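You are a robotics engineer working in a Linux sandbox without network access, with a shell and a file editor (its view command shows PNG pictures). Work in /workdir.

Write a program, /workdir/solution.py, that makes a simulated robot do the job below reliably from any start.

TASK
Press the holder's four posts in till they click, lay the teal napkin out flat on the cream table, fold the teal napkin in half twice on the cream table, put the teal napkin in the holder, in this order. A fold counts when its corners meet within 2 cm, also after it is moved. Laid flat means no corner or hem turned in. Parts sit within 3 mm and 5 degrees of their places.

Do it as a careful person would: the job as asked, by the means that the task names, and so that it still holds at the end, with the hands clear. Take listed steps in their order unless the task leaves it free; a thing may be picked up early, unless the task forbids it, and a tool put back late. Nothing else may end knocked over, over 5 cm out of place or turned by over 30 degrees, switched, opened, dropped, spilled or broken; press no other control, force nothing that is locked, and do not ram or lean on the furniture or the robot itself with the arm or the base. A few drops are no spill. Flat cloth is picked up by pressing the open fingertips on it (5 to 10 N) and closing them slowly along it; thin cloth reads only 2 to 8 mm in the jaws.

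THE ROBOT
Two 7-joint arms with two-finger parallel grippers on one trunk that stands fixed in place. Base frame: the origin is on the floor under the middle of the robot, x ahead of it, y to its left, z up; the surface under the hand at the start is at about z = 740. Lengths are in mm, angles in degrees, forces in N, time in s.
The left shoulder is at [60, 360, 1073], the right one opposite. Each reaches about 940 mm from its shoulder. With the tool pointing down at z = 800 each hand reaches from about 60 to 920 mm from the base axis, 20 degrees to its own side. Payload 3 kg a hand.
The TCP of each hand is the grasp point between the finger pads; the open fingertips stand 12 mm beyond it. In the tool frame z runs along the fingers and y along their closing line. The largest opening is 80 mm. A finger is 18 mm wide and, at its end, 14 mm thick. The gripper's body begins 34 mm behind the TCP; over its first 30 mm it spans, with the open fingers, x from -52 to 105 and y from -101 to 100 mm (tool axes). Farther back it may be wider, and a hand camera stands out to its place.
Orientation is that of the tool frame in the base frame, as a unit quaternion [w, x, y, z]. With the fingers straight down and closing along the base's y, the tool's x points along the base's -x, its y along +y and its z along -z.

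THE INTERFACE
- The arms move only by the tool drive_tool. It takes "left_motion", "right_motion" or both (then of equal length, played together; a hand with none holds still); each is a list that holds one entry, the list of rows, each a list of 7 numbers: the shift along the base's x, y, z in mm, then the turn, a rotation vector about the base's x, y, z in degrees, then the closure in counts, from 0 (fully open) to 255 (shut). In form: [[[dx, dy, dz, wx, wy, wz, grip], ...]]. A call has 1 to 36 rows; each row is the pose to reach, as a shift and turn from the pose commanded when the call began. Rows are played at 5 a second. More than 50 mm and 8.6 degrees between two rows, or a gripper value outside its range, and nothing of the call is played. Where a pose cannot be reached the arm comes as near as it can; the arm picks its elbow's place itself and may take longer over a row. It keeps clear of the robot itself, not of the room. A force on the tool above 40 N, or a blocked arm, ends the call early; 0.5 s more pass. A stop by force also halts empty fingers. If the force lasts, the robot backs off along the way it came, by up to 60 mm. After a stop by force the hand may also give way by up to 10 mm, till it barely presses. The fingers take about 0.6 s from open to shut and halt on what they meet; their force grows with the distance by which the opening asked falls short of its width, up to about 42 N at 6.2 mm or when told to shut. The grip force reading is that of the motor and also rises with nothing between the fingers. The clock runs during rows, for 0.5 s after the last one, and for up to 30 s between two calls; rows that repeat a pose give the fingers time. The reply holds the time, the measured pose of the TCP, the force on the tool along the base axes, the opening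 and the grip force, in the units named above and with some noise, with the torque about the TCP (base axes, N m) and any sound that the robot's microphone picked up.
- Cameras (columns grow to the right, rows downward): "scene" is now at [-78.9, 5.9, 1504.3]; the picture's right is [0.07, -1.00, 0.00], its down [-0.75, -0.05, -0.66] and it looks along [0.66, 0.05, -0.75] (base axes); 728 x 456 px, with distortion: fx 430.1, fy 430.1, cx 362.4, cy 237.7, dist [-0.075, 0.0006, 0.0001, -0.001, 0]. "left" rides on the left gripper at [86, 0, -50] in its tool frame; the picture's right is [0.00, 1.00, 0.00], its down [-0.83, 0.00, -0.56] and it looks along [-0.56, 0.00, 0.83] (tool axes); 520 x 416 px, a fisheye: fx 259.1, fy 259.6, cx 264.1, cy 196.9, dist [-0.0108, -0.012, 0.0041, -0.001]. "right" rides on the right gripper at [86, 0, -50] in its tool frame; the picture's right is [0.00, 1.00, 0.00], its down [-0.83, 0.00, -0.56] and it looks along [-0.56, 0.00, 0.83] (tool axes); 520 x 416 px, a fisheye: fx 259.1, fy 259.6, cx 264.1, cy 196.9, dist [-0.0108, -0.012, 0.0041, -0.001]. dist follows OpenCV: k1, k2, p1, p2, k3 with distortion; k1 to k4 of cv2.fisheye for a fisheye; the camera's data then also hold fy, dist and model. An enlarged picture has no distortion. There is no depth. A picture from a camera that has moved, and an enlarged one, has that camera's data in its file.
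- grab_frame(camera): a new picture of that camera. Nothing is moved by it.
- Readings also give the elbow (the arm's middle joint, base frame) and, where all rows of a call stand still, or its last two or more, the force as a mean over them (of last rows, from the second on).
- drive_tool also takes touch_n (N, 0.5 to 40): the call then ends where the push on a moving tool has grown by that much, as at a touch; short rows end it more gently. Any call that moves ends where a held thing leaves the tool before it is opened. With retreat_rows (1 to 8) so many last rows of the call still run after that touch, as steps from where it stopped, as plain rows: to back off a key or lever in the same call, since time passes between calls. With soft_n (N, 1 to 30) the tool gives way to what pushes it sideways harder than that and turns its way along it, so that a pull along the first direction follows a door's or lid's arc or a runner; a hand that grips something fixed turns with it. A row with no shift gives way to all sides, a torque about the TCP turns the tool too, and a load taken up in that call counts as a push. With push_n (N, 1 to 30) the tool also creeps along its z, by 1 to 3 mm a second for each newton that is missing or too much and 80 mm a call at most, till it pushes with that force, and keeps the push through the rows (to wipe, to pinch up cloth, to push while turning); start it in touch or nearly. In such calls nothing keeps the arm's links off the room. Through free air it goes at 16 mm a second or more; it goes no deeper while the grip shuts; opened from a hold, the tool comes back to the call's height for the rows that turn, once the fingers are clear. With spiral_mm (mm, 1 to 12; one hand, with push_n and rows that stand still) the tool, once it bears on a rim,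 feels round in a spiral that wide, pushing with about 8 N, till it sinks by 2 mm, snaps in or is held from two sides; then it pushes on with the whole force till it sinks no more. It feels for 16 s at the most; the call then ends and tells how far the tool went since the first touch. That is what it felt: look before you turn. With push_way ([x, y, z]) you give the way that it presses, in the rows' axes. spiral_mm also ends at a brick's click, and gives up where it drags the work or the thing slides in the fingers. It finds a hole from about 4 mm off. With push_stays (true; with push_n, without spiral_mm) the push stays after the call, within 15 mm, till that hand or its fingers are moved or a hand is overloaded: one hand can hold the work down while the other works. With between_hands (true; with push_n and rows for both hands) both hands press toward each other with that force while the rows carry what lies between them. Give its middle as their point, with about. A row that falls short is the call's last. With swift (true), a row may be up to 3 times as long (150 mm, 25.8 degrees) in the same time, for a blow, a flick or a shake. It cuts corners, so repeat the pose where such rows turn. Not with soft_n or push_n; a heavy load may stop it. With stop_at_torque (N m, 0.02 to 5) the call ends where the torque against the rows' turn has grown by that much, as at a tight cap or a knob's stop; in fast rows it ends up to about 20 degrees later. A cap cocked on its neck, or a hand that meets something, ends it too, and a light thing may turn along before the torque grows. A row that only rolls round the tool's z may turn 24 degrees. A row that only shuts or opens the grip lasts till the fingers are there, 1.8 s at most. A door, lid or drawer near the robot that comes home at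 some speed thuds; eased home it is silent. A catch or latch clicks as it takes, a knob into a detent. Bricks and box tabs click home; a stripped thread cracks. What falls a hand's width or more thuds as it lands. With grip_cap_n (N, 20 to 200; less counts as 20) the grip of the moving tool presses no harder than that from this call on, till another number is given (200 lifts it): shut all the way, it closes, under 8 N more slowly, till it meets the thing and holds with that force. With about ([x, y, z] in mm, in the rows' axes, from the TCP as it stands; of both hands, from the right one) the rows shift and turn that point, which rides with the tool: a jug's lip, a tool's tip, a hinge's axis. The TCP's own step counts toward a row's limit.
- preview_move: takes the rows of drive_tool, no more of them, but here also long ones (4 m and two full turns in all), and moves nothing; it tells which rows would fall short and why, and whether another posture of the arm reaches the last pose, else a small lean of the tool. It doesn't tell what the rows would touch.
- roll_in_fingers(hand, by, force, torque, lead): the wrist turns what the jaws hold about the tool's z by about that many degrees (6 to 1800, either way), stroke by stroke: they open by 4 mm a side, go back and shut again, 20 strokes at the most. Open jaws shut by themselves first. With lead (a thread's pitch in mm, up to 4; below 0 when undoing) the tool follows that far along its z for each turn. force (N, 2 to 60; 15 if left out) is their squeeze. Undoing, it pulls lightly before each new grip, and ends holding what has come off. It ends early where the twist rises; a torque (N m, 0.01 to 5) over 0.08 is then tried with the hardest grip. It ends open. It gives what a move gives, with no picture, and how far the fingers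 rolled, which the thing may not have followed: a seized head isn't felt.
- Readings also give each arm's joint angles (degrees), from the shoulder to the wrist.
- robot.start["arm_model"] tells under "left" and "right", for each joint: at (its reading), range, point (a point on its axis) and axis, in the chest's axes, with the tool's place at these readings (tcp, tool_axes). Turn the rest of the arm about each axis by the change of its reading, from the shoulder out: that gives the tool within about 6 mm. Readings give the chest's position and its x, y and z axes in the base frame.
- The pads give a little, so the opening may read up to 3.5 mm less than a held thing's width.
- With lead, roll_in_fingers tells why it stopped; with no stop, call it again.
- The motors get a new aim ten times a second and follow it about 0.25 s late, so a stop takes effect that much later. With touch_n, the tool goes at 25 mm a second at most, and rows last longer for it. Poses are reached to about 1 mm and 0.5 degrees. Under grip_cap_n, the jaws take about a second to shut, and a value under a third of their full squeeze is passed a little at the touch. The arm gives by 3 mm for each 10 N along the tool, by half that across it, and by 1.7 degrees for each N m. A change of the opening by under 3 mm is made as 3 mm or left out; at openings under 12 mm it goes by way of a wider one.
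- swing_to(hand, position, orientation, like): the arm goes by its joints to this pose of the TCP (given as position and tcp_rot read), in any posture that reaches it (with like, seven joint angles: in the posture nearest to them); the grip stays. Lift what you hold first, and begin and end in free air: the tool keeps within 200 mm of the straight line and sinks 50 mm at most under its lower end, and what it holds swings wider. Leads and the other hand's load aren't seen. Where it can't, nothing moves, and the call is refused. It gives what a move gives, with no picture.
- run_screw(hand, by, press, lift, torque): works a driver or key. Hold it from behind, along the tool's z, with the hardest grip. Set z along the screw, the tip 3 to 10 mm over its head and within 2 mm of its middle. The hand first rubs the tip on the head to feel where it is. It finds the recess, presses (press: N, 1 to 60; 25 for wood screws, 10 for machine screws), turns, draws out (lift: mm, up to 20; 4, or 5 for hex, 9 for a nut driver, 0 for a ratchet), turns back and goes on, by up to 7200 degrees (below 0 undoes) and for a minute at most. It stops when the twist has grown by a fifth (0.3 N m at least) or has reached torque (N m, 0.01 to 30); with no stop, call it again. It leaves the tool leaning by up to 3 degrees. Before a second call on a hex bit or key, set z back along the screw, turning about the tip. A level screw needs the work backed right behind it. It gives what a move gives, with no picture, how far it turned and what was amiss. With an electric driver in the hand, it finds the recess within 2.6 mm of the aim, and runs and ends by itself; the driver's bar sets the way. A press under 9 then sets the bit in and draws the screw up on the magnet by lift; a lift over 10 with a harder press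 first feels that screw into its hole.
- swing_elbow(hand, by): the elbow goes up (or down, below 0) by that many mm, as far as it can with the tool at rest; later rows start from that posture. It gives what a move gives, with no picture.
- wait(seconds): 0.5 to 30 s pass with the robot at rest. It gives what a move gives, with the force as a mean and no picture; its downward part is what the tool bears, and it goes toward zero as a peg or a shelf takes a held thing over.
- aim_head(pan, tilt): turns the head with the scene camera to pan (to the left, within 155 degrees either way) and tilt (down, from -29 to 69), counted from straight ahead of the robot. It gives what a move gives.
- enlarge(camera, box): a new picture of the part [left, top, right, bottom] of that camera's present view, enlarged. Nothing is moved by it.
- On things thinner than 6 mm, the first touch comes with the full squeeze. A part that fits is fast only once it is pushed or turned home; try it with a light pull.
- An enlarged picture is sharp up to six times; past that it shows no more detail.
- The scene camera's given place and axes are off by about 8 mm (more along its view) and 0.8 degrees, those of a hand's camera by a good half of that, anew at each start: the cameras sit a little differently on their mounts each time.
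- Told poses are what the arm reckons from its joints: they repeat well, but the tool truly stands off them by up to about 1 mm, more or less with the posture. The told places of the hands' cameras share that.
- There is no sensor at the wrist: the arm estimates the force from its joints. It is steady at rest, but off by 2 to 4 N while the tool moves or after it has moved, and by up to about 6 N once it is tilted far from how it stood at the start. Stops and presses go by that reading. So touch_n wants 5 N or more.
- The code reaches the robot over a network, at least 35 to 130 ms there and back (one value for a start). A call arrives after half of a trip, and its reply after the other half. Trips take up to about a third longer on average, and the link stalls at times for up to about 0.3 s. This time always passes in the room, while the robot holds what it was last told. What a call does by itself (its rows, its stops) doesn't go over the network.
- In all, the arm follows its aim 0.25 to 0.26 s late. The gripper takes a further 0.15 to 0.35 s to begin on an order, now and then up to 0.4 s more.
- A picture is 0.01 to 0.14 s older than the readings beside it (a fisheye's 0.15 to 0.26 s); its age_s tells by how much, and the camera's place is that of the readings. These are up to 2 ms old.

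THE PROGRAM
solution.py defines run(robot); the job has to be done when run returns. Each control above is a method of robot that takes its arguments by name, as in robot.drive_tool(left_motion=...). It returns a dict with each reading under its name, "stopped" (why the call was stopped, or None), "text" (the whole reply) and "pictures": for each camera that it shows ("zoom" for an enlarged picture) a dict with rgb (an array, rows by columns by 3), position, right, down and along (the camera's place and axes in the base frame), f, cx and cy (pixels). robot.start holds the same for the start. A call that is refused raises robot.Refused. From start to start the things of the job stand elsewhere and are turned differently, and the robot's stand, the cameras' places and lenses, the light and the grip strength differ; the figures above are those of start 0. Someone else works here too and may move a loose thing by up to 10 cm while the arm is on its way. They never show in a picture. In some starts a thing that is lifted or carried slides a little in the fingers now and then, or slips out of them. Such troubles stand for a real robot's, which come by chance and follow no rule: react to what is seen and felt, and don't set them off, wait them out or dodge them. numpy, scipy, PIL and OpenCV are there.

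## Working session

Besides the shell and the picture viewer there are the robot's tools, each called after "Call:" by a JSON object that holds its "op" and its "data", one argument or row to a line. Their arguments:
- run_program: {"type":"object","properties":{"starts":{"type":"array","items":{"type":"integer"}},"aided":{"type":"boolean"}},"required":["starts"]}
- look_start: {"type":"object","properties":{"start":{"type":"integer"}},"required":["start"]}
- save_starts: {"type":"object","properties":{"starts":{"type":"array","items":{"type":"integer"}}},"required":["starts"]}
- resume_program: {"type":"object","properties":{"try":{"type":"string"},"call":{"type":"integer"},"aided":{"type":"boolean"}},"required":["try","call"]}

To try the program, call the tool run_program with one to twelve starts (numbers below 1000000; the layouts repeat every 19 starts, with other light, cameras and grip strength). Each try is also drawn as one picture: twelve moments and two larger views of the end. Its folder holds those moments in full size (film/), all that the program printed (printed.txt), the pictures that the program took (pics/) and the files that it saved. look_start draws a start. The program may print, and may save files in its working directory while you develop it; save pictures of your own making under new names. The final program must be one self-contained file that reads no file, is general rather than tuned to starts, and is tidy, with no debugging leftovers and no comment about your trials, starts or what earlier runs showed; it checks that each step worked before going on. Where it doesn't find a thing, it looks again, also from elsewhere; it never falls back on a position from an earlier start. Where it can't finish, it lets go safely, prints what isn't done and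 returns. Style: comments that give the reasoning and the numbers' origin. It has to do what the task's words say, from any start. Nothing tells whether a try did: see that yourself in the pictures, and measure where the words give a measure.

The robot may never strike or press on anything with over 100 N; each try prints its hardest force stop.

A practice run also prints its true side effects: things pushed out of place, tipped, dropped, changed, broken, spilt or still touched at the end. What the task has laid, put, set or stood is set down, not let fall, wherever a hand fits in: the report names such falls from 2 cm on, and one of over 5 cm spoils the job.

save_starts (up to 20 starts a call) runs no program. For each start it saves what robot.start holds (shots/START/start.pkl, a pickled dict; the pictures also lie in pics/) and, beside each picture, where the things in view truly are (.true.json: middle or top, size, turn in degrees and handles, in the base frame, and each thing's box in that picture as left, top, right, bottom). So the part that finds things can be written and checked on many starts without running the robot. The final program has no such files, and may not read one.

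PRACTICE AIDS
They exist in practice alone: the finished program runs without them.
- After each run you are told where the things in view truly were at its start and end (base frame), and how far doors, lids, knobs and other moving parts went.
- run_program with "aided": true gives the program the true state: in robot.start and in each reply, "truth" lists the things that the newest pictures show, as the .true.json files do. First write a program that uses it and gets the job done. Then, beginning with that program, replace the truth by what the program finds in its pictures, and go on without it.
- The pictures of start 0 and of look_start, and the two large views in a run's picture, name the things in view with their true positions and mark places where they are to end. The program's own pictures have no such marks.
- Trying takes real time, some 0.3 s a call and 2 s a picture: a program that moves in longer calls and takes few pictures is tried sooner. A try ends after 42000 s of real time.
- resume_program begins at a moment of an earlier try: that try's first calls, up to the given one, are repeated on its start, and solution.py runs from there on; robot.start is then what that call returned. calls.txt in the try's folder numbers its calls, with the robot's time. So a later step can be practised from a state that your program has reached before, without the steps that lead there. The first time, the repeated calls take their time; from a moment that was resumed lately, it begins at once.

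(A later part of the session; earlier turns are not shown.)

```bash
cd /workdir && cat src/f_cloth.py src/e_shape.py
```

```text
# ---- Handling cloth ----

PINCH_JAWS = 44.0           # narrower jaws raise no ridge in a cloth this stiff
PINCH_PUSH = 7.0            # the task gives 5 to 10 N
HOLDING = 0.9               # one layer reads about 1.8 in the jaws, empty ones up to 0.7
TOUCH_Z = TABLE_Z + TIP     # the TCP with the fingertips on the table
OVER_POSTS = 835.0          # the TCP with the fingertips 10 mm over a post
# A brush, as (way out from a corner's tip, fingertips over the table): low to draw out a ruck,
# then higher to turn a standing flap of 16 mm over by its tip, and down on that flap.
BRUSH = ((-52, 4.5), (-26, 4.5), (-12, 9), (6, 9), (6, 1.5))


class Pinch:
    """Where open jaws come down on the cloth, and the angle across which they close, give or take `slack`.

    The hand shifts by `sweep` as they close; at half the jaws' width one finger stands still and the other rakes.
    With no push, they close just over the cloth, round something that stands up from it.
    """

    def __init__(self, place, angle, jaws=PINCH_JAWS, sweep=(0.0, 0.0), slack=0, push=PINCH_PUSH):
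        self.place, self.angle, self.jaws, self.slack, self.push = np.array(place), angle, jaws, slack, push
        self.sweep = np.array(sweep)


class Hold:
    """The hands that hold the cloth, moving as one body; its angle is square to the line between them."""

    def __init__(self, poses):
        places = [pose.p[:2] for pose in poses.values()]
        self.middle, self.gap = np.mean(places, 0), dist(places[0], places[-1])
        self.angle = wrap(angle_of(places[0] - places[-1]) - 90) if len(poses) == 2 else 0.0
        self.yaws = {hand: pose.yaw - self.angle for hand, pose in poses.items()}

    def poses(self, middle, z, angle):
        """The hands' poses there, leaning along that angle as little as their reach allows; or None."""
        ahead = heading(angle)
        for lean in (0, 8, -8, 16, -16, 24, -24, 32, 40, 48, 56):
            poses = {hand: Pose(at(middle + SIDE[hand] * self.gap / 2 * left_of(ahead), z), yaw + angle, lean * ahead)
                     for hand, yaw in self.yaws.items()}
            if all(reaches(hand, pose) for hand, pose in poses.items()):
                return poses
        return None

    def lift_way(self, middle, z, angle):
        """Up by 200 mm at the most, and on in an even turn to that place."""
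        low = min(z, TOUCH_Z + 200)
        return [self.poses(self.middle + t * (middle - self.middle), low + t * (z - low),
                           self.angle + t * (angle - self.angle)) for t in np.linspace(0, 1, 5)]


class Hands:
    """Pinches, carries and lets go of the napkin."""

    def __init__(self, room):
        self.room, self.rig = room, room.rig
        self.pinches = {}

    # -- planning --

    @staticmethod
    def footprint(pose):
        """The outline of the hand's body from above."""
        return cv2.convexHull(np.vstack([pose.p + HAND_BODY @ pose.rot.T, pose.p])[:, :2].astype(np.float32))

    def apart(self, poses):
        """Whether the hands keep 15 mm between them."""
        outlines = [self.footprint(pose) for pose in poses]
        return all(cv2.pointPolygonTest(one, tuple(map(float, p)), True) < -15
                   for one, other in itertools.permutations(outlines, 2)
                   for t in (0, 0.25, 0.5, 0.75) for p in (other + t * (np.roll(other, 1, 0) - other))[:, 0])

    def stances(self, hand, pinch):
        """(cost, pose) of the best ways in which a hand can make that pinch."""
        out = []
        for turn in range(-pinch.slack, pinch.slack + 1, 30):
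            for half in range(-2, 3):
                yaw = wrap(pinch.angle, 180) + turn + 180 * half
                poses = (tilted(at(pinch.place, self.room.level_at(pinch.place) + dip(tilt)), yaw, tilt)
                         for tilt in (0, 12, -15, 22, -28))
                # With the wrist nearly straight the arm misjudges its push, by as much as 60 N.
                pose = next((pose for pose in poses if self.room.clear(hand, pose, pinch.jaws)
                             and (wrist_bend(hand, pose) > 20 or not pinch.push)), None)
                if pose is not None:
                    out.append((0.3 * abs(turn) + abs(pose.tilt) + 0.1 * abs(yaw - bearing(hand, pinch.place)), pose))
        return sorted(out, key=lambda option: option[0])[:7]

    def plan(self, pinches, route):
        """The best poses for {hand: pinch} from which `route` finds the hold a clear way; or None."""
        options = itertools.product(*(self.stances(hand, pinch) for hand, pinch in pinches.items()))
        previews = 0
        for option in sorted(options, key=lambda option: sum(cost for cost, _ in option)):
            poses = {hand: pose for hand, (_, pose) in zip(pinches, option)}
            way = self.apart(poses.values()) and route(Hold(poses))
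            if way and all(way) and all(self.room.clear(hand, pose, 0.0) for stop in way for hand, pose in stop.items()):
                above = [{hand: self.rig.pose(hand).blend(pose.at_height(TRAVEL_Z + 30), t) for hand, pose in poses.items()}
                         for t in (0.5, 1)]
                if self.rig.can_follow(above + [poses] + way):
                    return poses
                previews += 1
                if previews == 3:
                    break
        return None

    # -- moving --

    def holds(self, hand):
        return self.rig.width(hand) > HOLDING

    def poses(self, hands=None):
        return {hand: self.rig.pose(hand) for hand in hands or self.pinches}

    def shift(self, by, hands=None, **options):
        return self.rig.go({hand: pose.moved(by) for hand, pose in self.poses(hands).items()}, **options)

    def hover(self, pinches, poses):
        """Takes the open hands to over their poses; False if they didn't get there."""
        self.pinches = pinches
        jaws = max(pinch.jaws for pinch in pinches.values())
        self.rig.follow({h: [pose.at_height(TRAVEL_Z + 30), pose.at_height(TRAVEL_Z)] for h, pose in poses.items()},
                        speed=225, opening=jaws, rest=1)
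        for hand in poses:
            self.room.mind_elbow(hand)
        return all(dist(self.rig.pose(h).p, pose.at_height(TRAVEL_Z).p) < 8 for h, pose in poses.items())

    def descend(self, poses, jaws=None):
        """Comes down to those poses; from a post's height on by touch, since things may have been moved."""
        self.rig.go({h: pose.at_height(max(min(self.rig.pose(h).p[2], OVER_POSTS), pose.p[2] + 20)) for h, pose in poses.items()},
                    speed=150, opening=jaws)
        self.rig.go(poses, speed=40, touch_n=12)

    def press(self, force, hands):
        """Lets the hands creep down till they push with that force."""
        for _ in range(5):
            self.rig.play({h: [(None, self.rig.opening[h])] * 5 for h in hands}, push_n=force, push_way=STRAIGHT_DOWN)
            if min(self.rig.force(hand)[2] for hand in hands) > 0.7 * force:
                break

    def work_jaws(self, opening, shifts, rows, **options):
        """Takes the jaws evenly to an opening while each hand of {hand: shift} shifts level."""
        steps = np.r_[np.linspace(0, 1, rows + 1)[1:], 1, 1]
        self.rig.play({h: [(pose.moved(at(t * shifts[h], 0)), (1 - t) * self.rig.opening[h] + t * opening) for t in steps]
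                       for h, pose in self.poses(shifts).items()}, **options)

    def pinch(self, poses, jaws=None):
        """From above, presses the fingers on the cloth, closes them and lifts a little; True if all hold."""
        push = max(pinch.push for pinch in self.pinches.values())
        self.descend({h: pose.moved((10 if push else 7) * UP) for h, pose in poses.items()}, jaws)
        if push:
            self.press(push, poses)
        off = [(self.rig.pose(h).p - poses[h].p) for h in poses]; f = [self.rig.force(h)[2] for h in poses]  # DEV
        self.work_jaws(0.0, {h: self.pinches[h].sweep for h in poses}, 8,
                       **(dict(push_n=push, push_way=STRAIGHT_DOWN) if push else {}))
        self.shift(15 * UP, poses, speed=60)
        log("  pinch", *poses.values(), "off", *off, "F", np.array(f), "w", [self.rig.width(h) for h in poses], "t", self.rig.now["time_s"])  # DEV
        return all(map(self.holds, poses))

    def carry(self, way, speed, rest=1):
        """Takes the hands through a list of {hand: pose}; True if they get to its end and still hold.

        A call ends early where a hand loses its hold or an elbow has to dodge, so it goes on from there.
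        """
        way = list(filter(None, way))
        for _ in range(4):
            way = [self.poses()] + way
            reply = self.rig.follow({h: [poses[h] for poses in way[1:]] for h in self.pinches}, speed, rest=rest)
            now = self.poses()
            if all(dist(now[h].p, way[-1][h].p) < 8 for h in now):
                return all(map(self.holds, now))
            log("  short", now, [l for l in reply["text"].splitlines() if "out of reach" in l])  # DEV
            if "blocked" in str(reply["stopped"]):
                self.rig.raise_elbow("left")
            elif max(np.linalg.norm(self.rig.force(hand)) for hand in now) > 25:
                break
            detours = [sum(dist(a[h].p, now[h].p) + dist(now[h].p, b[h].p) - dist(a[h].p, b[h].p) for h in now)
                       for a, b in zip(way, way[1:])]
            way = way[int(np.argmin(detours)) + 1:]
        return False

    def draw_taut(self, most, ease):
        """Parts the hands slowly till the cloth pulls, and eases off, or till they are `most` apart."""
        hold = Hold(self.poses())

        def part(by, **options):
            way = at(left_of(heading(hold.angle)) * by / 2, 0)
            return self.rig.go({h: pose.moved(SIDE[h] * way) for h, pose in self.poses().items()}, **options)

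        if len(self.pinches) == 2 and hold.gap < most and part(most - hold.gap, speed=14, touch_n=6)["stopped"]:
            f = [self.rig.force(h)[1] for h in HANDS]  # DEV
            part(-ease, speed=40)
            log("  taut", round(hold.gap), round(Hold(self.poses()).gap), np.array(f), np.array([self.rig.force(h)[1] for h in HANDS]))  # DEV

    def set_down(self):
        """Where a carry has ended early, takes the cloth down to the middle of the lane."""
        if any(self.holds(h) and pose.p[2] > self.room.level_at(pose.p) + TIP + 40 for h, pose in self.poses().items()):
            hold = Hold(self.poses())
            log("  set down", self.poses())  # DEV
            high = max(TRAVEL_Z, *(pose.p[2] for pose in self.poses().values()))
            spot = np.array([self.room.table[0] - 20, self.room.lane])
            self.carry([hold.poses(hold.middle, high, hold.angle), hold.poses(spot - [60, 0], high, hold.angle / 2),
                        hold.poses(spot, OVER_POSTS, 0)], 120)
            if all(pose.p[2] < OVER_POSTS + 10 for pose in self.poses().values()):
                self.descend({h: pose.at_height(TOUCH_Z + 14) for h, pose in self.poses().items()})

    def let_go(self, shifts=None):
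        """Opens the jaws and rises."""
        self.set_down()
        self.work_jaws(max(pinch.jaws for pinch in self.pinches.values()),
                       shifts or {h: -pinch.sweep for h, pinch in self.pinches.items()}, 6)
        self.shift(40 * UP, speed=80)
        self.rig.go({h: pose.at_height(max(pose.p[2], TRAVEL_Z + 55)) for h, pose in self.poses().items()})

    def heap_aside(self, outline, avoid):
        """Lifts the napkin by a pinch near its middle, but off the places to avoid, and heaps it on open table."""
        spot = self.room.open_spot(130.0)

        def route(hold):
            return [hold.poses(place, TOUCH_Z + z, 0) for place, z in
                    ((hold.middle, 150), (hold.middle, 350), (spot - [50, 0], 350), (spot, 150), (spot + [40, 0], 25))]

        places = [place for place in Chart(outline.middle, 120.0, 20.0).grid(0)[..., :2].reshape(-1, 2)
                  if outline.depth(place) > 20 and all(dist(place, other) > 45 for other in avoid)]
        for place, hand in itertools.product(sorted(places, key=lambda place: dist(place, outline.middle)), HANDS):
            pinches = {hand: Pinch(place, 0, 56.0, slack=90)}
            poses = self.plan(pinches, route)
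            if poses:
                if self.hover(pinches, poses) and self.pinch(poses):
                    self.carry(route(Hold(self.poses())), 120)
                return self.let_go()

    def stroke(self, place, out):
        """(hand, poses) of a brush outward over a corner, begun with the camera over that corner; or None."""
        strokes = []
        for hand, tilt, turn in itertools.product(HANDS, (0, 12, -15, -28), range(-180, 181, 30)):
            way = [tilted(at(place + step * out, TABLE_Z + dip(tilt) + gap), bearing(hand, place) + turn, tilt)
                   for step, gap in BRUSH]
            if all(self.room.clear(hand, pose, 0.0) for pose in (way[0], way[-1])) and reaches(hand, way[0].at_height(TRAVEL_Z + 55)):
                cost = abs(tilt) + 15 * heading(way[0].yaw) @ out + 0.05 * abs(turn) - 10 * SIDE[hand] * out[1]
                strokes.append((cost, hand, way))
        return min(strokes, key=lambda stroke: stroke[0])[1:] if strokes else None

    def brush(self, hand, way):
        """Makes that stroke with shut fingers, and rests on the corner, since a crease gives slowly."""
        self.descend({hand: way[0]}, 0.0)
        self.rig.follow({hand: way[1:]}, speed=25, rest=8, touch_n=12)
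        self.shift(25 * UP, [hand], speed=80)
# ---- Making out the napkin ----

NAPKIN = 372.0      # its side; pale lines part it into four by four cells
CELL = 84.0         # the teal of a cell
LINE = 9.0          # the pale line on two sides of each cell; so two hems have a pale border and two have none


class Tip:
    """A point of the outline: its place, the way out from it, its opening angle, and how far round it lies."""

    def __init__(self, place, out, opening, along):
        self.place, self.out, self.opening, self.along = place, out, opening, along
        self.true = False   # whether it is one of the napkin's own corners
        self.blunt = False  # whether a close look has shown it to be turned in
    def __repr__(self): return f"{'C' if self.true else 't'}{self.place.astype(int)}"  # DEV


def teal_in(view, cream, grid):
    """Which points of a grid the view shows as teal: over about half of the napkin's own tint."""
    tint = view.sample(grid, tints(view, cream))[..., 0] * seen(view, grid)
    return tint < (min(-0.15, 0.45 * np.median(tint[tint < -0.15])) if np.any(tint < -0.15) else -0.15)


class Outline:
    """The napkin as one view shows it, taken to lie at one height."""

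    def __init__(self, view, cream, table, level=TABLE_Z + 2):
        chart = self.chart = Chart(table, np.array([360.0, 510.0]), 1.5)
        self.view, self.cream, self.level = view, cream, level
        self.teal = teal_in(view, cream, chart.grid(level)) & chart.mask(placed(rectangle(*TABLE_SIZE), table))
        # Closing by 14 mm bridges the pale lines.
        size = 2 * round(7 / chart.step) + 1
        whole = cv2.morphologyEx(self.teal.astype(np.uint8), cv2.MORPH_CLOSE,
                                 cv2.getStructuringElement(cv2.MORPH_ELLIPSE, (size, size)))
        contours = cv2.findContours(whole, cv2.RETR_EXTERNAL, cv2.CHAIN_APPROX_NONE)[0]
        contour = max(contours, key=cv2.contourArea, default=np.zeros((1, 1, 2), np.int32))
        self.area = cv2.contourArea(contour) * chart.step ** 2
        self.found = self.area > CELL ** 2
        if self.found:
            points = ndimage.gaussian_filter1d(chart.places(contour[:, 0]), 1.0, axis=0, mode="wrap")
            way = np.r_[0, np.cumsum(np.linalg.norm(np.roll(points, -1, 0) - points, axis=1))]
            marks = np.arange(0, way[-1], 2.0)
            self.points = np.transpose([np.interp(marks, way[:-1], column, period=way[-1]) for column in points.T])
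            self.mask, self.girth = chart.mask(self.points), way[-1]
            self.middle = chart.places(np.argwhere(self.mask).mean(0)[::-1])
            self.tips = self.find_tips()
            self.mark_corners()
            middle, sides, angle = cv2.minAreaRect(self.points.astype(np.float32))
            self.box = np.array([*middle, wrap(angle + 90 * (sides[0] < sides[1]), 180)])    # along its length
            self.length, self.width = max(sides), min(sides)
            self.fill = self.area / np.prod(sides)

    def find_tips(self):
        """The outline's points, judged over 40 mm to each side."""
        back, ahead = np.roll(self.points, 20, 0) - self.points, np.roll(self.points, -20, 0) - self.points
        back, ahead = (v / np.linalg.norm(v, axis=1, keepdims=True) for v in (back, ahead))
        turn = np.degrees(np.arctan2(ahead[:, 0] * back[:, 1] - ahead[:, 1] * back[:, 0], np.sum(ahead * back, 1)))
        opening = (turn * np.sign(cv2.contourArea(self.points.astype(np.float32), True))) % 360
        sharp = (opening == ndimage.minimum_filter1d(opening, 25, mode="wrap")) & (opening < 150)
        return [Tip(self.points[i], unit(-back[i] - ahead[i]), opening[i], 2.0 * i) for i in np.flatnonzero(sharp)]

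    def mark_corners(self):
        """A true corner is the tip of a whole cell; a fold cuts its cells short."""
        labels, count = ndimage.label(ndimage.binary_erosion(self.teal & self.mask))
        # The sixteenth largest patch as a share of a cell; the erosion takes 0.07 off it.
        self.least_cell = np.sort(np.r_[np.zeros(16), np.bincount(labels.ravel())[1:]])[-16] * (self.chart.step / CELL) ** 2
        for label in range(1, count + 1):
            cell = self.chart.places(np.argwhere(labels == label)[:, ::-1]).astype(np.float32)
            if not 0.55 < len(cell) * (self.chart.step / CELL) ** 2 < 1.25:
                continue
            box = cv2.minAreaRect(cell)
            fill = len(cell) * self.chart.step ** 2 / np.prod(box[1])
            if fill < 0.72 or min(box[1]) < 0.7 * CELL or max(box[1]) > 1.2 * CELL:
                continue
            for tip in self.tips:
                for vertex in cv2.boxPoints(box):
                    out = unit(vertex - box[0])
                    if dist(vertex, tip.place) < 17 and tip.opening < 120 and out @ tip.out > 0.9:
                        tip.true, tip.out = True, out

    def corners(self):
        """The tips that lie outermost along the four diagonals of its box, each with that diagonal."""
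        ways = [heading(self.box[2] + turn) for turn in (45, 135, 225, 315)]
        return [(max(self.tips, key=lambda tip: tip.place @ out), out) for out in ways]

    def depth(self, place):
        """How far inside the outline a place lies."""
        return cv2.pointPolygonTest(self.points.astype(np.float32), (float(place[0]), float(place[1])), True)

    def side(self, angle):
        """The way out from the box's side that faces nearest to that angle, and how far out that side lies."""
        turn = 90 * round((angle - self.box[2]) / 90)
        return heading(self.box[2] + turn), (self.width if turn % 180 else self.length) / 2

    def bordered_way(self, along):
        """Of a direction and its opposite, the one whose hem has the pale border: darker and bluer than the table."""
        image = tints(self.view, self.cream, 0.5)
        own = (self.points - self.box[:2]) @ np.array([along, left_of(along)]).T

        def paleness(sign):
            hem = self.points[(sign * own[:, 0] > np.max(sign * own[:, 0]) - 25)
                              & (np.abs(own[:, 1]) < np.abs(own[:, 1]).max() - 30)]
            lines = hem[:, None] + sign * np.array([3, 5, 7, 15, 18, 21])[:, None] * along
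            t = self.view.sample(np.dstack([lines, np.full(lines.shape[:2], self.level)]), image)
            return np.median(np.sum((t[:, :3] - t[:, 3:])[..., [0, 2]], axis=(1, 2)))

        log("  border", round(paleness(1) / 3, 2), round(paleness(-1) / 3, 2))  # DEV
        return min((1, -1), key=paleness) * along

    def shift_to(self, view, cream, place):
        """How far a closer view puts the cloth round that place from here, and how well the two then agree."""
        patch, wide = Chart(place, 90.0, 1.5), Chart(place, 111.0, 1.5)
        grid = patch.grid(self.level)
        close = (teal_in(view, cream, grid) - 0.5) * seen(view, grid)
        cells = self.chart.cells(wide.grid(0)).astype(np.float32)
        own = cv2.remap(self.teal.astype(np.float32), cells[..., 0], cells[..., 1], cv2.INTER_LINEAR) - 0.5
        _, best, _, cell = cv2.minMaxLoc(cv2.matchTemplate(own, close.astype(np.float32), cv2.TM_CCORR))
        return patch.origin - wide.places(cell), best / max(np.sum(close ** 2), 1.0)


def find_corner(view, cream, place, out):
    """The cloth's outermost point near a place, pale border included, and its width 6 mm behind that; or None.

    An open corner is 14 to 27 mm wide there, one that is turned in 30 and more.
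    """
    steps = np.arange(-70.0, 70.1, 0.5)
    grid = place + steps[:, None, None] * out + steps[:, None] * left_of(out)
    grid = np.dstack([grid, np.full(grid.shape[:2], TABLE_Z + 2)])
    teal, visible = teal_in(view, cream, grid), seen(view, grid)
    tint, gap = view.sample(grid, tints(view, cream))[..., 0], ndimage.distance_transform_edt(~teal) * 0.5
    table = (gap > 16) & (gap < 30) & visible
    if not (teal.any() and table.any()):
        return None
    # The border is bluer than the table by 0.06 and more.
    cloth = ndimage.binary_opening((tint < np.median(tint[table]) - 0.04) & (gap < 14) & visible, iterations=3)
    end = max(np.flatnonzero(cloth.sum(1) > 2), default=0)
    if not 12 <= end < len(steps) - 1:
        return None
    return grid[end - 6][cloth[end - 6]].mean(0)[:2] + 3 * out, cloth[end - 12].sum() * 0.5


def tint_across(view, cream, place, across):
    """The red/green tint on a line of 60 mm through a place on the cloth: (steps along it, tints)."""
    steps = np.arange(-30.0, 30.1, 0.5)
    grid = place + steps[:, None] * across + np.arange(-8.0, 8.1, 2.0)[:, None, None] * left_of(across)
    grid = np.dstack([grid, np.full(grid.shape[:2], TABLE_Z + 4)])
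    return steps, np.median(view.sample(grid, tints(view, cream))[..., 0], axis=0)


def find_line(view, cream, place, across):
    """The middle of the pale line that runs by a place, square to `across`; or None."""
    steps, tint = tint_across(view, cream, place, across)
    teal, peak = np.median(tint), ndimage.uniform_filter1d(tint, 12).argmax()
    pale = ndimage.label(tint > (teal + tint[peak]) / 2)[0]
    line = steps[pale == pale[peak]]
    log("  line", round(teal, 2), round(tint[peak], 2), line.min(), line.max())  # DEV
    if tint[peak] - teal < 0.12 or not 0.4 * LINE < np.ptp(line) < 1.8 * LINE:
        return None
    return place + line.mean() * across


def find_edge(view, cream, place, out):
    """Where the teal ends near a place, going that way out; or None."""
    steps, tint = tint_across(view, cream, place, out)
    teal = steps[tint < min(-0.15, 0.45 * tint.min())]
    return place + teal.max() * out if len(teal) and teal.max() < steps[-1] else None
```

```bash
cd /workdir && cat src/c_room.py src/h_main.py src/zdev.py src/z15.py src/build.py
```

```text
# ---- The work place ----

PARK = {"left": Pose([430.0, 380.0, 1250.0]), "right": Pose([430.0, -330.0, 1250.0])}  # out of the head's view
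PARK_JOINTS = (0, -33, 0, 124, 0, 89, 0)
HEAD_AIMS = ((8, 44), (20, 52), (-8, 52), (8, 36))     # the first takes in the whole table
TRAVEL_Z = 890.0    # a carried post's foot then clears the other posts and the crumpled napkin (about 830)
POST_JAWS = 32.0    # leaves 9 mm a side round a post
HOLDER_GRIP_Z = 792.0   # the TCP at a seated post: the hand's body is then 13 mm over the others
# The hand's body with its camera, and the wrist above it (tool axes), from the robot's description.
HAND_BODY = np.array([[x, y, z] for x, y in ((-40, -101), (-40, 101), (40, 101), (110, 25), (110, -25), (40, -101))
                      for z in (-34, -100)] + [[-55, 0, -200], [55, 0, -200], [0, 55, -200], [0, -55, -200]], float)
HAND_BOXES = [((-40, -101, -100), (40, 101, -34)), ((-52, -30, -100), (110, 30, -34))]    # the same as two boxes


class Room:
    """What is known of the table and the rigid things on it, and safe ways round them."""

    def __init__(self, robot):
        self.rig = Rig(robot)
        self.cream = {}
        self.table = self.holder = self.block = None
        self.seated = set()     # the holder's holes that have their posts
        self.in_block = []      # the block's seats that may hold a post
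        self.lane = 0.0         # the y along which the napkin is worked
        self.home = None        # where the holder stood before it was slid anywhere

    # -- moving --

    def wall_gap(self, pose):
        """How far the hand stays inside the table's left, far and right edges, where walls and counter stand."""
        body = pose.p + HAND_BODY @ pose.rot.T
        u = heading(self.table[2])
        own = (body[:, :2] - self.table[:2]) @ np.array([u, left_of(u)]).T
        return min(TABLE_SIZE[0] / 2 - own[:, 0].max(), TABLE_SIZE[1] / 2 - np.abs(own[:, 1]).max())

    def leeway(self, pose, jaws):
        """How far hand and fingers stay from the standing posts and from the holder's and the block's rims.

        These all rise from the table, so where a pose is clear, the way straight down to it is clear too.
        """
        posts = [*placed(HOLES, self.holder)[list(self.seated)], *placed(SEATS, self.block)[list(set(self.in_block))]]
        balls = [(*post, z, BALL_RADIUS) for post in posts
                 for z in np.linspace(HOLDER_Z, POST_FOOT_Z + POST_LENGTH - BALL_RADIUS, 7)]
        # The rims count from 4 mm under their tops, so that fingers may stand on those.
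        boxes = placed(rectangle(HOLDER_SIDE, HOLDER_SIDE), self.holder), placed(rectangle(*BLOCK_SIZE), self.block)
        rims = np.vstack([np.linspace(box, np.roll(box, 1, 0), 30).reshape(-1, 2) for box in boxes])
        balls = np.vstack(balls + [np.c_[rims, np.tile([HOLDER_Z - 4, 0.0], (len(rims), 1))]])
        own = (balls[:, :3] - pose.p) @ pose.rot
        span = np.array([FINGER[0] / 2, jaws / 2 + FINGER[1] + 1])
        return min(np.min(np.linalg.norm(own - np.clip(own, low, high), axis=1) - balls[:, 3])
                   for low, high in HAND_BOXES + [(at(-span, -34), at(span, TIP))])

    def clear(self, hand, pose, jaws):
        """Whether a hand may stand there: within reach, off the walls, and 3 mm off the rigid things."""
        return (reaches(hand, pose) and self.wall_gap(pose) > 0
                and (pose.p[2] > TRAVEL_Z or self.leeway(pose, jaws) > 3))

    def pose_at(self, hand, p, prefer=None, turns=range(-180, 181, 5), tilts=(0,), spare=0.0):
        """A pose at p that reach and walls allow, turned and tilted as little as may be; or None."""
        prefer = bearing(hand, p) if prefer is None else prefer
        for tilt in tilts:
            poses = [tilted(p, prefer + turn, tilt) for turn in turns]
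            poses = [pose for pose in poses if reaches(hand, pose, spare) and self.wall_gap(pose) > -10]
            if poses:
                return min(poses, key=lambda pose: abs(pose.yaw - prefer) - 4 * min(self.wall_gap(pose), 10))
        return None

    def travel(self, hand, goal, height=TRAVEL_Z, **options):
        """Up, across and down to a pose. False if the hand was stopped or fell short."""
        start = self.rig.pose(hand)
        way = [goal]
        if goal.p[2] < height:
            way.insert(0, goal.at_height(height))
        if start.p[2] < height - 3:
            way.insert(0, start.at_height(height))
        if dist(start.p[:2], goal.p[:2]) < 25 and abs(start.yaw - goal.yaw) < 10:
            way = [goal]
        reply = self.rig.follow({hand: way}, **options)
        self.mind_elbow(hand)
        return not reply["stopped"] and dist(self.rig.pose(hand).p, goal.p) < 8

    def mind_elbow(self, hand):
        """Untwists the left arm when its elbow, some 70 mm thick, strays toward the wall."""
        if hand == "left" and self.rig.now["left_elbow"][1] > self.table[1] + TABLE_SIZE[1] / 2 - 115:
            pose, joints = self.rig.pose(hand), list(self.rig.now["left_joint angles"])
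            joints[0], joints[2] = -bearing(hand, pose.p), 0.0
            self.rig.swing(hand, pose, joints)

    def park(self, hands=HANDS):
        """Takes the hands out of the head's view; by the joints, which also resets the elbows."""
        away = {h: self.rig.pose(h) for h in hands if dist(self.rig.pose(h).p, PARK[h].p) > 10}
        # Such a swing may sink by 50 mm.
        low = {h: pose.at_height(TRAVEL_Z + 55) for h, pose in away.items() if pose.p[2] < TRAVEL_Z + 50}
        if low:
            self.rig.go(low)
        for hand in away:
            self.rig.swing(hand, PARK[hand], PARK_JOINTS)

    def settle(self, hand, goal):
        """Takes out the millimetre or two by which a long move ends off its goal."""
        for _ in range(3):
            if dist(self.rig.pose(hand).p, goal.p) > 0.5:
                self.rig.go({hand: goal}, rest=1)

    # -- looking --

    def look_from(self, aim):
        """The head's view with that pan and tilt."""
        if dist(self.rig.now["head pan, tilt"], aim) > 1:
            self.rig.note(self.rig.robot.aim_head(pan=aim[0], tilt=aim[1]))
        return self.look("scene")

    def look_closely(self, outline):
        """An enlarged view from the head of that outline on the table."""
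        return self.rig.enlarge(self.look("scene"), [at(p, TABLE_Z) for p in outline])

    def look(self, camera):
        view = self.rig.look(camera)
        if camera not in self.cream:
            # Before the table is found: the part ahead of the robot that any table it works at covers.
            area = (placed(rectangle(450, 750), (675, 75, 0)) if self.table is None
                    else placed(rectangle(*TABLE_SIZE), self.table))
            self.cream[camera] = cream_of(view, area)
        return view

    def find_things(self):
        """Table, holder and block from the head's camera, turning the head if one is missing."""
        for aim in HEAD_AIMS:
            view, cream = self.look_from(aim), self.cream["scene"]
            table = find_table(view, cream)
            holder = None if table is None else find_holder(view, cream, table)
            block = None if holder is None else find_block(view, cream, table, holder)
            if block is not None:
                self.table, self.holder, self.block = table, holder, block
                return view
        raise Trouble("the table, the holder or the posts' block was not found")

    def survey(self):
        """Finds the things, and the cameras' mount errors from the holder's holes seen from several sides."""
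        self.park()
        scene = self.find_things()
        sightings = []

        def sight(camera, view):
            holder = find_holder(view, self.cream[camera], self.table)
            if holder is not None:
                holder[2] = self.holder[2] + wrap(holder[2] - self.holder[2], 90)
                if dist(holder[:2], self.holder[:2]) < 60:
                    sightings.extend((camera, view.picture, k, view.project(at(place, HOLDER_Z)))
                                     for k, place in holes_in(view, holder).items())

        sight("scene", self.rig.enlarge(scene, [at(p, HOLDER_Z) for p in placed(rectangle(400, 400), self.holder)]))
        for hand in HANDS:
            away = heading(bearing(hand, self.holder))
            short = max(0.0, dist(self.holder[:2], SHOULDER[hand][:2]) - 720)
            spot = self.holder[:2] - away * short
            spot[1] = max(spot[1], self.table[1] - TABLE_SIZE[1] / 2 + 150)
            for turn, z in ((40, 950), (-35, 1000), (-115, 1000)):
                self.travel(hand, Pose(at(spot, z), angle_of(away) + turn * SIDE[hand], away * min(short / 8, 15)), rest=1)
                sight(hand, self.look(hand))
            self.park([hand])
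        if min(sum(s[0] == camera for s in sightings) for camera in self.rig.mount) < 3:
            return False
        mounts, holder = fit_mounts(sightings, self.holder)
        self.rig.mount.update(mounts)
        self.find_things()
        if dist(holder[:2], self.holder[:2]) < 8:
            self.holder = holder
        return True

    def refind_holder(self):
        """The holder's pose anew from the head, with its holes keeping their numbers."""
        self.park()
        for aim, loaded in itertools.product(HEAD_AIMS, (False, True)):
            holder = find_holder(self.look_from(aim), self.cream["scene"], self.table, loaded)
            if holder is not None:
                self.holder = np.r_[holder[:2], self.holder[2] + wrap(holder[2] - self.holder[2], 90)]
                return
        raise Trouble("the holder is no longer to be seen")

    def refind_block(self):
        """The block's pose anew from the head, unless the closer look before still agrees with that."""
        self.park()
        block = find_block(self.look_from(HEAD_AIMS[0]), self.cream["scene"], self.table, self.holder)
        if block is not None and dist(block[:2], self.block[:2]) > 18:
            self.block = np.r_[block[:2], self.block[2] + wrap(block[2] - self.block[2], 180)]

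    def grip_post(self, hand, pose, foot_z):
        """Shuts the jaws on the upright post near that pose, after a last look; False if it isn't there."""
        self.travel(hand, pose.at_height(foot_z + POST_LENGTH + 47), opening=POST_JAWS, rest=1)
        place, score = find_upright_post(self.look(hand), self.cream[hand], pose.p, foot_z, 16.0)
        if score < POST_SEEN:
            return False
        pose = Pose(at(place, pose.p[2]), pose.yaw, pose.lean)
        above = pose.at_height(foot_z + POST_LENGTH + TIP + 6)
        self.rig.go({hand: above})
        self.settle(hand, above)
        self.rig.go({hand: pose}, touch_n=8)
        if self.rig.pose(hand).p[2] < above.p[2] - 15:     # past the post's top, so it is between the fingers
            self.settle(hand, pose)
            self.rig.set_jaws([hand], 0.0, rows=2)
        log("  grip", hand, pose, "w", self.rig.width(hand), "t", self.rig.now["time_s"])  # DEV
        if not self.holds_post(hand):
            self.let_go_post(hand)
        return self.holds_post(hand)

    def holds_post(self, hand):
        return abs(self.rig.width(hand) - 2 * POST_RADIUS) < 3.0

    def let_go_post(self, hand):
        self.rig.set_jaws([hand], POST_JAWS, rows=3)
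        self.rig.go({hand: self.rig.pose(hand).at_height(TRAVEL_Z)}, speed=150)

    def slide_holder(self, goal, near=10.0, square=5.0):
        """Slides the holder by a seated post to within `near` mm and `square` degrees of a pose."""
        for _ in range(6):
            self.refind_holder()
            self.home = self.holder if self.home is None else self.home
            log("  slide: holder", self.holder, "goal", goal, devtruth(self.rig, "napkin holder"), "t", self.rig.now["time_s"])  # DEV
            if dist(self.holder[:2], goal[:2]) < near and abs(self.holder[2] - goal[2]) < square:
                return True
            move = next(filter(None, (self.holder_move(hand, self.holder + part * (goal - self.holder))
                                      for part in (1.0, 0.5) for hand in HANDS[::-1])), None)
            if move is None:
                return False
            hand, start, end = move
            if self.grip_post(hand, start, POST_FOOT_Z):
                self.rig.go({hand: end}, speed=60)
                log("    slid", start, end, self.rig.force(hand), self.rig.now[hand + "_ft_torque"])  # DEV
                self.let_go_post(hand)
        return False

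    def holder_move(self, hand, goal):
        """(hand, pose at a post, pose at that post's goal), or None.

        A round post turns in the jaws under about 0.25 N m, so the one is taken about which the
        table's friction has the least moment: in line with the shift, or off it to suit the turn.
        """
        shift, turn = goal[:2] - self.holder[:2], goal[2] - self.holder[2]
        spin = 103.0 ** 2 * math.radians(turn)      # friction acts 103 mm from such a square's middle on average

        def moment(k):
            arms = [placed(HOLES[k], pose) - pose[:2] for pose in (self.holder, goal)]
            return max(abs(spin - left_of(arm) @ shift) for arm in arms)

        for k in sorted(self.seated, key=moment):
            here, there = (at(placed(HOLES[k], pose), HOLDER_GRIP_Z) for pose in (self.holder, goal))
            for swing in sorted(range(-100, 101, 10), key=abs):
                yaw = bearing(hand, here) + swing - turn / 2
                ends = Pose(here, yaw), Pose(there, yaw + turn)
                if all(reaches(hand, pose, 5.0) and self.wall_gap(pose) > 5 for pose in ends):
                    return (hand, *ends)
        return None

    def sight_block(self):
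        """Takes the block's exact pose from close by, True if it could; if it has been moved, the head finds it again."""
        for _ in range(3):
            spot = at(self.block, 915.0)
            spot[1] = min(spot[1], self.table[1] + TABLE_SIZE[1] / 2 - 115)
            spot[:2] = within_reach("left", spot, 750.0)
            along = wrap(self.block[2], 180)
            pose = self.pose_at("left", spot, along, tilts=(0, -15))
            if pose is not None and self.travel("left", pose, rest=1):
                view, cream = self.look("left"), self.cream["left"]
                rough = find_block(view, cream, self.table, self.holder)
                if rough is not None:
                    rough[2] = self.block[2] + wrap(rough[2] - self.block[2], 180)
                    exact = refine_block(view, cream, rough)
                    near = dist(rough[:2], self.block[:2]) < 40
                    self.block = rough if exact is None else exact
                    if exact is not None and near:
                        return True
                    continue
            self.refind_block()
        return False

    def teal_on_table(self, view, camera, chart):
        """The chart's cells where this view shows the napkin."""
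        teal = view.sample(chart.grid(TABLE_Z + 1), tints(view, self.cream[camera]))[..., 0] < -0.15
        return teal & seen(view, chart.grid(TABLE_Z)) & chart.mask(placed(rectangle(*TABLE_SIZE), self.table))

    def level_at(self, p):
        """The height of what lies under a place: the holder's top or the table's."""
        outline = placed(rectangle(HOLDER_SIDE, HOLDER_SIDE), self.holder).astype(np.float32)
        return HOLDER_Z if cv2.pointPolygonTest(outline, (float(p[0]), float(p[1])), False) > 0 else TABLE_Z

    def open_spot(self, radius):
        """A place that both hands reach, with bare table for up to that radius round it."""
        chart = Chart(self.table, np.array([360.0, 510.0]), 5.0)
        bare = (chart.mask(placed(rectangle(*TABLE_SIZE), self.table))
                & ~chart.mask(placed(rectangle(HOLDER_SIDE, HOLDER_SIDE), self.holder))
                & ~chart.mask(placed(rectangle(*BLOCK_SIZE), self.block))
                & ~self.teal_on_table(self.look("scene"), "scene", chart))
        space, places = ndimage.distance_transform_edt(bare) * chart.step, chart.grid(0)[..., :2]
        for hand in HANDS:
            span = np.linalg.norm(places - SHOULDER[hand][:2], axis=-1)
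            space[(span > 740) | (span < 430)] = 0
        score = np.minimum(space, radius) - 0.02 * np.linalg.norm(places - self.holder[:2], axis=-1)
        return places[np.unravel_index(score.argmax(), score.shape)]


def within_reach(hand, p, radius):
    """The level place nearest to p that lies within that radius of the hand's shoulder."""
    out = np.asarray(p[:2]) - SHOULDER[hand][:2]
    return SHOULDER[hand][:2] + unit(out) * min(np.linalg.norm(out), radius)
# ---- The job ----

def run(robot):
    room = Room(robot)
    left_to_do = ["posts pressed in", "napkin laid flat, folded twice and put in the holder"]
    try:
        if not (room.survey() or room.survey()):
            raise Trouble("the holder's holes could not be made out")
        Posts(room).run()
        left_to_do.pop(0)
        log("posts done", room.rig.now["time_s"])  # DEV
        Napkin(room).run()
        left_to_do.pop(0)
    except Trouble as trouble:
        print(f"Not done: {'; '.join(left_to_do)} ({trouble}).")
    if room.home is not None:
        room.slide_holder(room.home)
    room.park()
    Napkin(room).see("end", HOLDER_Z + 6)  # DEV
SAVED=[]
def nap(rig):
    t=rig.now.get('truth') or []; t=t['things'] if isinstance(t,dict) else t
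    return next((x for x in t if x['name']=='teal napkin'),None)
def corners(rig):
    n=nap(rig); return None if n is None else np.array(n['own_corners'])
def keep(room,tag,v,camera='scene'):
    SAVED.append(dict(tag=tag,camera=camera,picture=v.picture,mount=room.rig.mount[camera],cream=room.cream[camera],truth=nap(room.rig),table=room.table,holder=room.holder,block=room.block))
    pickle.dump(SAVED,open('seen.pkl','wb'))
def dump_state(room):
    pickle.dump(dict(mount=room.rig.mount,cream=room.cream,table=room.table,holder=room.holder,block=room.block,home=room.home,lane=room.lane,seated=room.seated),open('state.pkl','wb'))
def restore(room):
    import base64
    s=pickle.loads(base64.b64decode(STATE)); room.rig.mount.update(s.pop('mount')); room.__dict__.update(s); dump_state(room)
def told(rig):
    n=nap(rig)
    if n is None: return ''
    C=np.array(n['own_corners']); d=lambda i,j: round(dist(C[i],C[j]))
    return f"| open {n['lies_open']} top {n['top_z']:.0f} hems {d(0,1)} {d(1,2)} {d(2,3)} {d(3,0)} diag {d(0,2)} {d(1,3)} z {C[:,2].astype(int)}"
def centring(rig,poses,ahead,offset):
    C=corners(rig)
    if C is None: return ''
    C=C[:,:2]; s=C@ahead; lo,hi=C[s<s.mean()],C[s>=s.mean()]; a=left_of(ahead); out=[]
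    for h,p in poses.items():
        f=lambda S: np.interp(p.p[:2]@a,*zip(*sorted((c@a,c@ahead) for c in S))) if np.ptp(S@a)>100 else (S@ahead).mean()
        out.append(round(float(p.p[:2]@ahead-(f(lo)+f(hi))/2),1))
    return out,'border ok' if (C[0]-C.mean(0))@offset>0 else 'BORDER WRONG'
HOLDERS=np.array([[604, -82], [653, -169], [452, -187], [489, -148], [570, -197], [602, -277], [557, -118], [490, -12], [662, -166], [627, -216], [660, -147], [669, -214], [530, -87], [694, -195], [519, -75], [468, -175], [546, -122], [789, -148], [729, -228]])
def K(room): return int(np.argmin(np.linalg.norm(HOLDERS-room.home[:2],axis=1)))
def corner_truth(rig,view,place):
    C=corners(rig)
    if C is None: return ''
    k=int(np.argmin(np.linalg.norm(C[:,:2]-place,axis=1))); out=unit(C[k,:2]-C[:,:2].mean(0))
    return f"c{k} out {(C[k,:2]-place)@out:.0f} z {C[k,2]-740:.0f}"
def stretch_out(n,o):
    room,hands,rig=n.room,n.hands,n.rig; C=corners(rig)
    if C is None: return
    i=0 if dist(C[0],C[2])<dist(C[1],C[3]) else 1
    a,b=sorted((C[i,:2],C[i+2,:2]),key=lambda c:-c[1]); u=unit(a-b)
    pinches={'left':Pinch(a-45*u,0,0.0,slack=60),'right':Pinch(b+45*u,0,0.0,slack=60)}
    poses=hands.plan(pinches,lambda hold:[hold.poses(hold.middle,800,hold.angle)])
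    if not poses or not hands.hover(pinches,poses): return log('  no stretch')
    rig.go({h:p.moved(30*UP) for h,p in poses.items()},speed=150); rig.go({h:p.moved(10*UP) for h,p in poses.items()},speed=40)
    hands.press(5,poses); hands.work_jaws(0.0,{h:SIDE[h]*u*16 for h in HANDS},8,push_n=5,push_way=STRAIGHT_DOWN)
    rig.look('left'); log('  stretched',[rig.force(h) for h in HANDS],told(rig))
    hands.shift(40*UP,speed=80)
def run(robot):
    room=Room(robot); rig=room.rig
    try:
        if not (room.survey() or room.survey()): raise Trouble('holes')
        Posts(room).run(); log('posts done',rig.now['time_s'])
        n=Napkin(room); n.clear_lane(); k=K(room); log('layout',k)
        for i in range(13):
            o=n.see('s0')
            if n.is_flat(o): break
            n.open_further(o)
        else: raise Trouble('not flat')
        log('FLAT after',i)
        if k%3==0: rig.wait(30); o=n.see('waited')
        if k%3==1: stretch_out(n,o); o=n.see('stretched')
        n.fold_first(o) or n.fold_first(n.see('again')); o=n.see('s1')
        C=corners(rig); d=sorted(dist(C[j],C[j-1]) for j in range(4))
        if d[1]>17: n.lay_again(o,np.array([max(575,n.near+215),n.lane-20]),-50,160); o=n.see('s1b')
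        n.fold_second(o) or n.fold_second(n.see('again')); o=n.see('s2')
        for v in (0,1):
            VAR[0]=v; n.lay_again(o,np.array([575.,165.]),0,75); o=n.see('s2'+'hr'[v])
        VAR[0]=0; n.fetch_holder(); n.load(n.see('fetched')); n.see('s3',HOLDER_Z+6)
    except Trouble as e: print('trouble',e)
    if room.home is not None: room.slide_holder(room.home)
    room.park()
import sys,glob,re
# usage: build.py main_file [final]
parts=sorted(glob.glob('/workdir/src/[a-y]_*.py'))+[f'/workdir/src/{sys.argv[1]}']
final='final' in sys.argv
if not final: parts.insert(-1,'/workdir/src/zdev.py')
out=[]
for p in parts:
    t=open(p).read()
    if final:
        t=re.sub(r'(?ms)^[ ]*# DEV<\n.*?^[ ]*# DEV>\n','',t)
        t=''.join(l for l in t.splitlines(True) if '# DEV' not in l)
    out.append(t.strip('\n')+'\n')
st=[a[6:] for a in sys.argv if a.startswith('state=')]
if st:
    import base64; out.append('STATE=%r\n'%base64.b64encode(open(f'/workdir/runs/{st[0]}/state.pkl','rb').read()))
src='\n\n'.join(out)
src=re.sub(r'\n{4,}','\n\n\n',src)
compile(src,'solution.py','exec')
open('/workdir/solution.py','w').write(src)
print(len(src.splitlines()),'lines')
```

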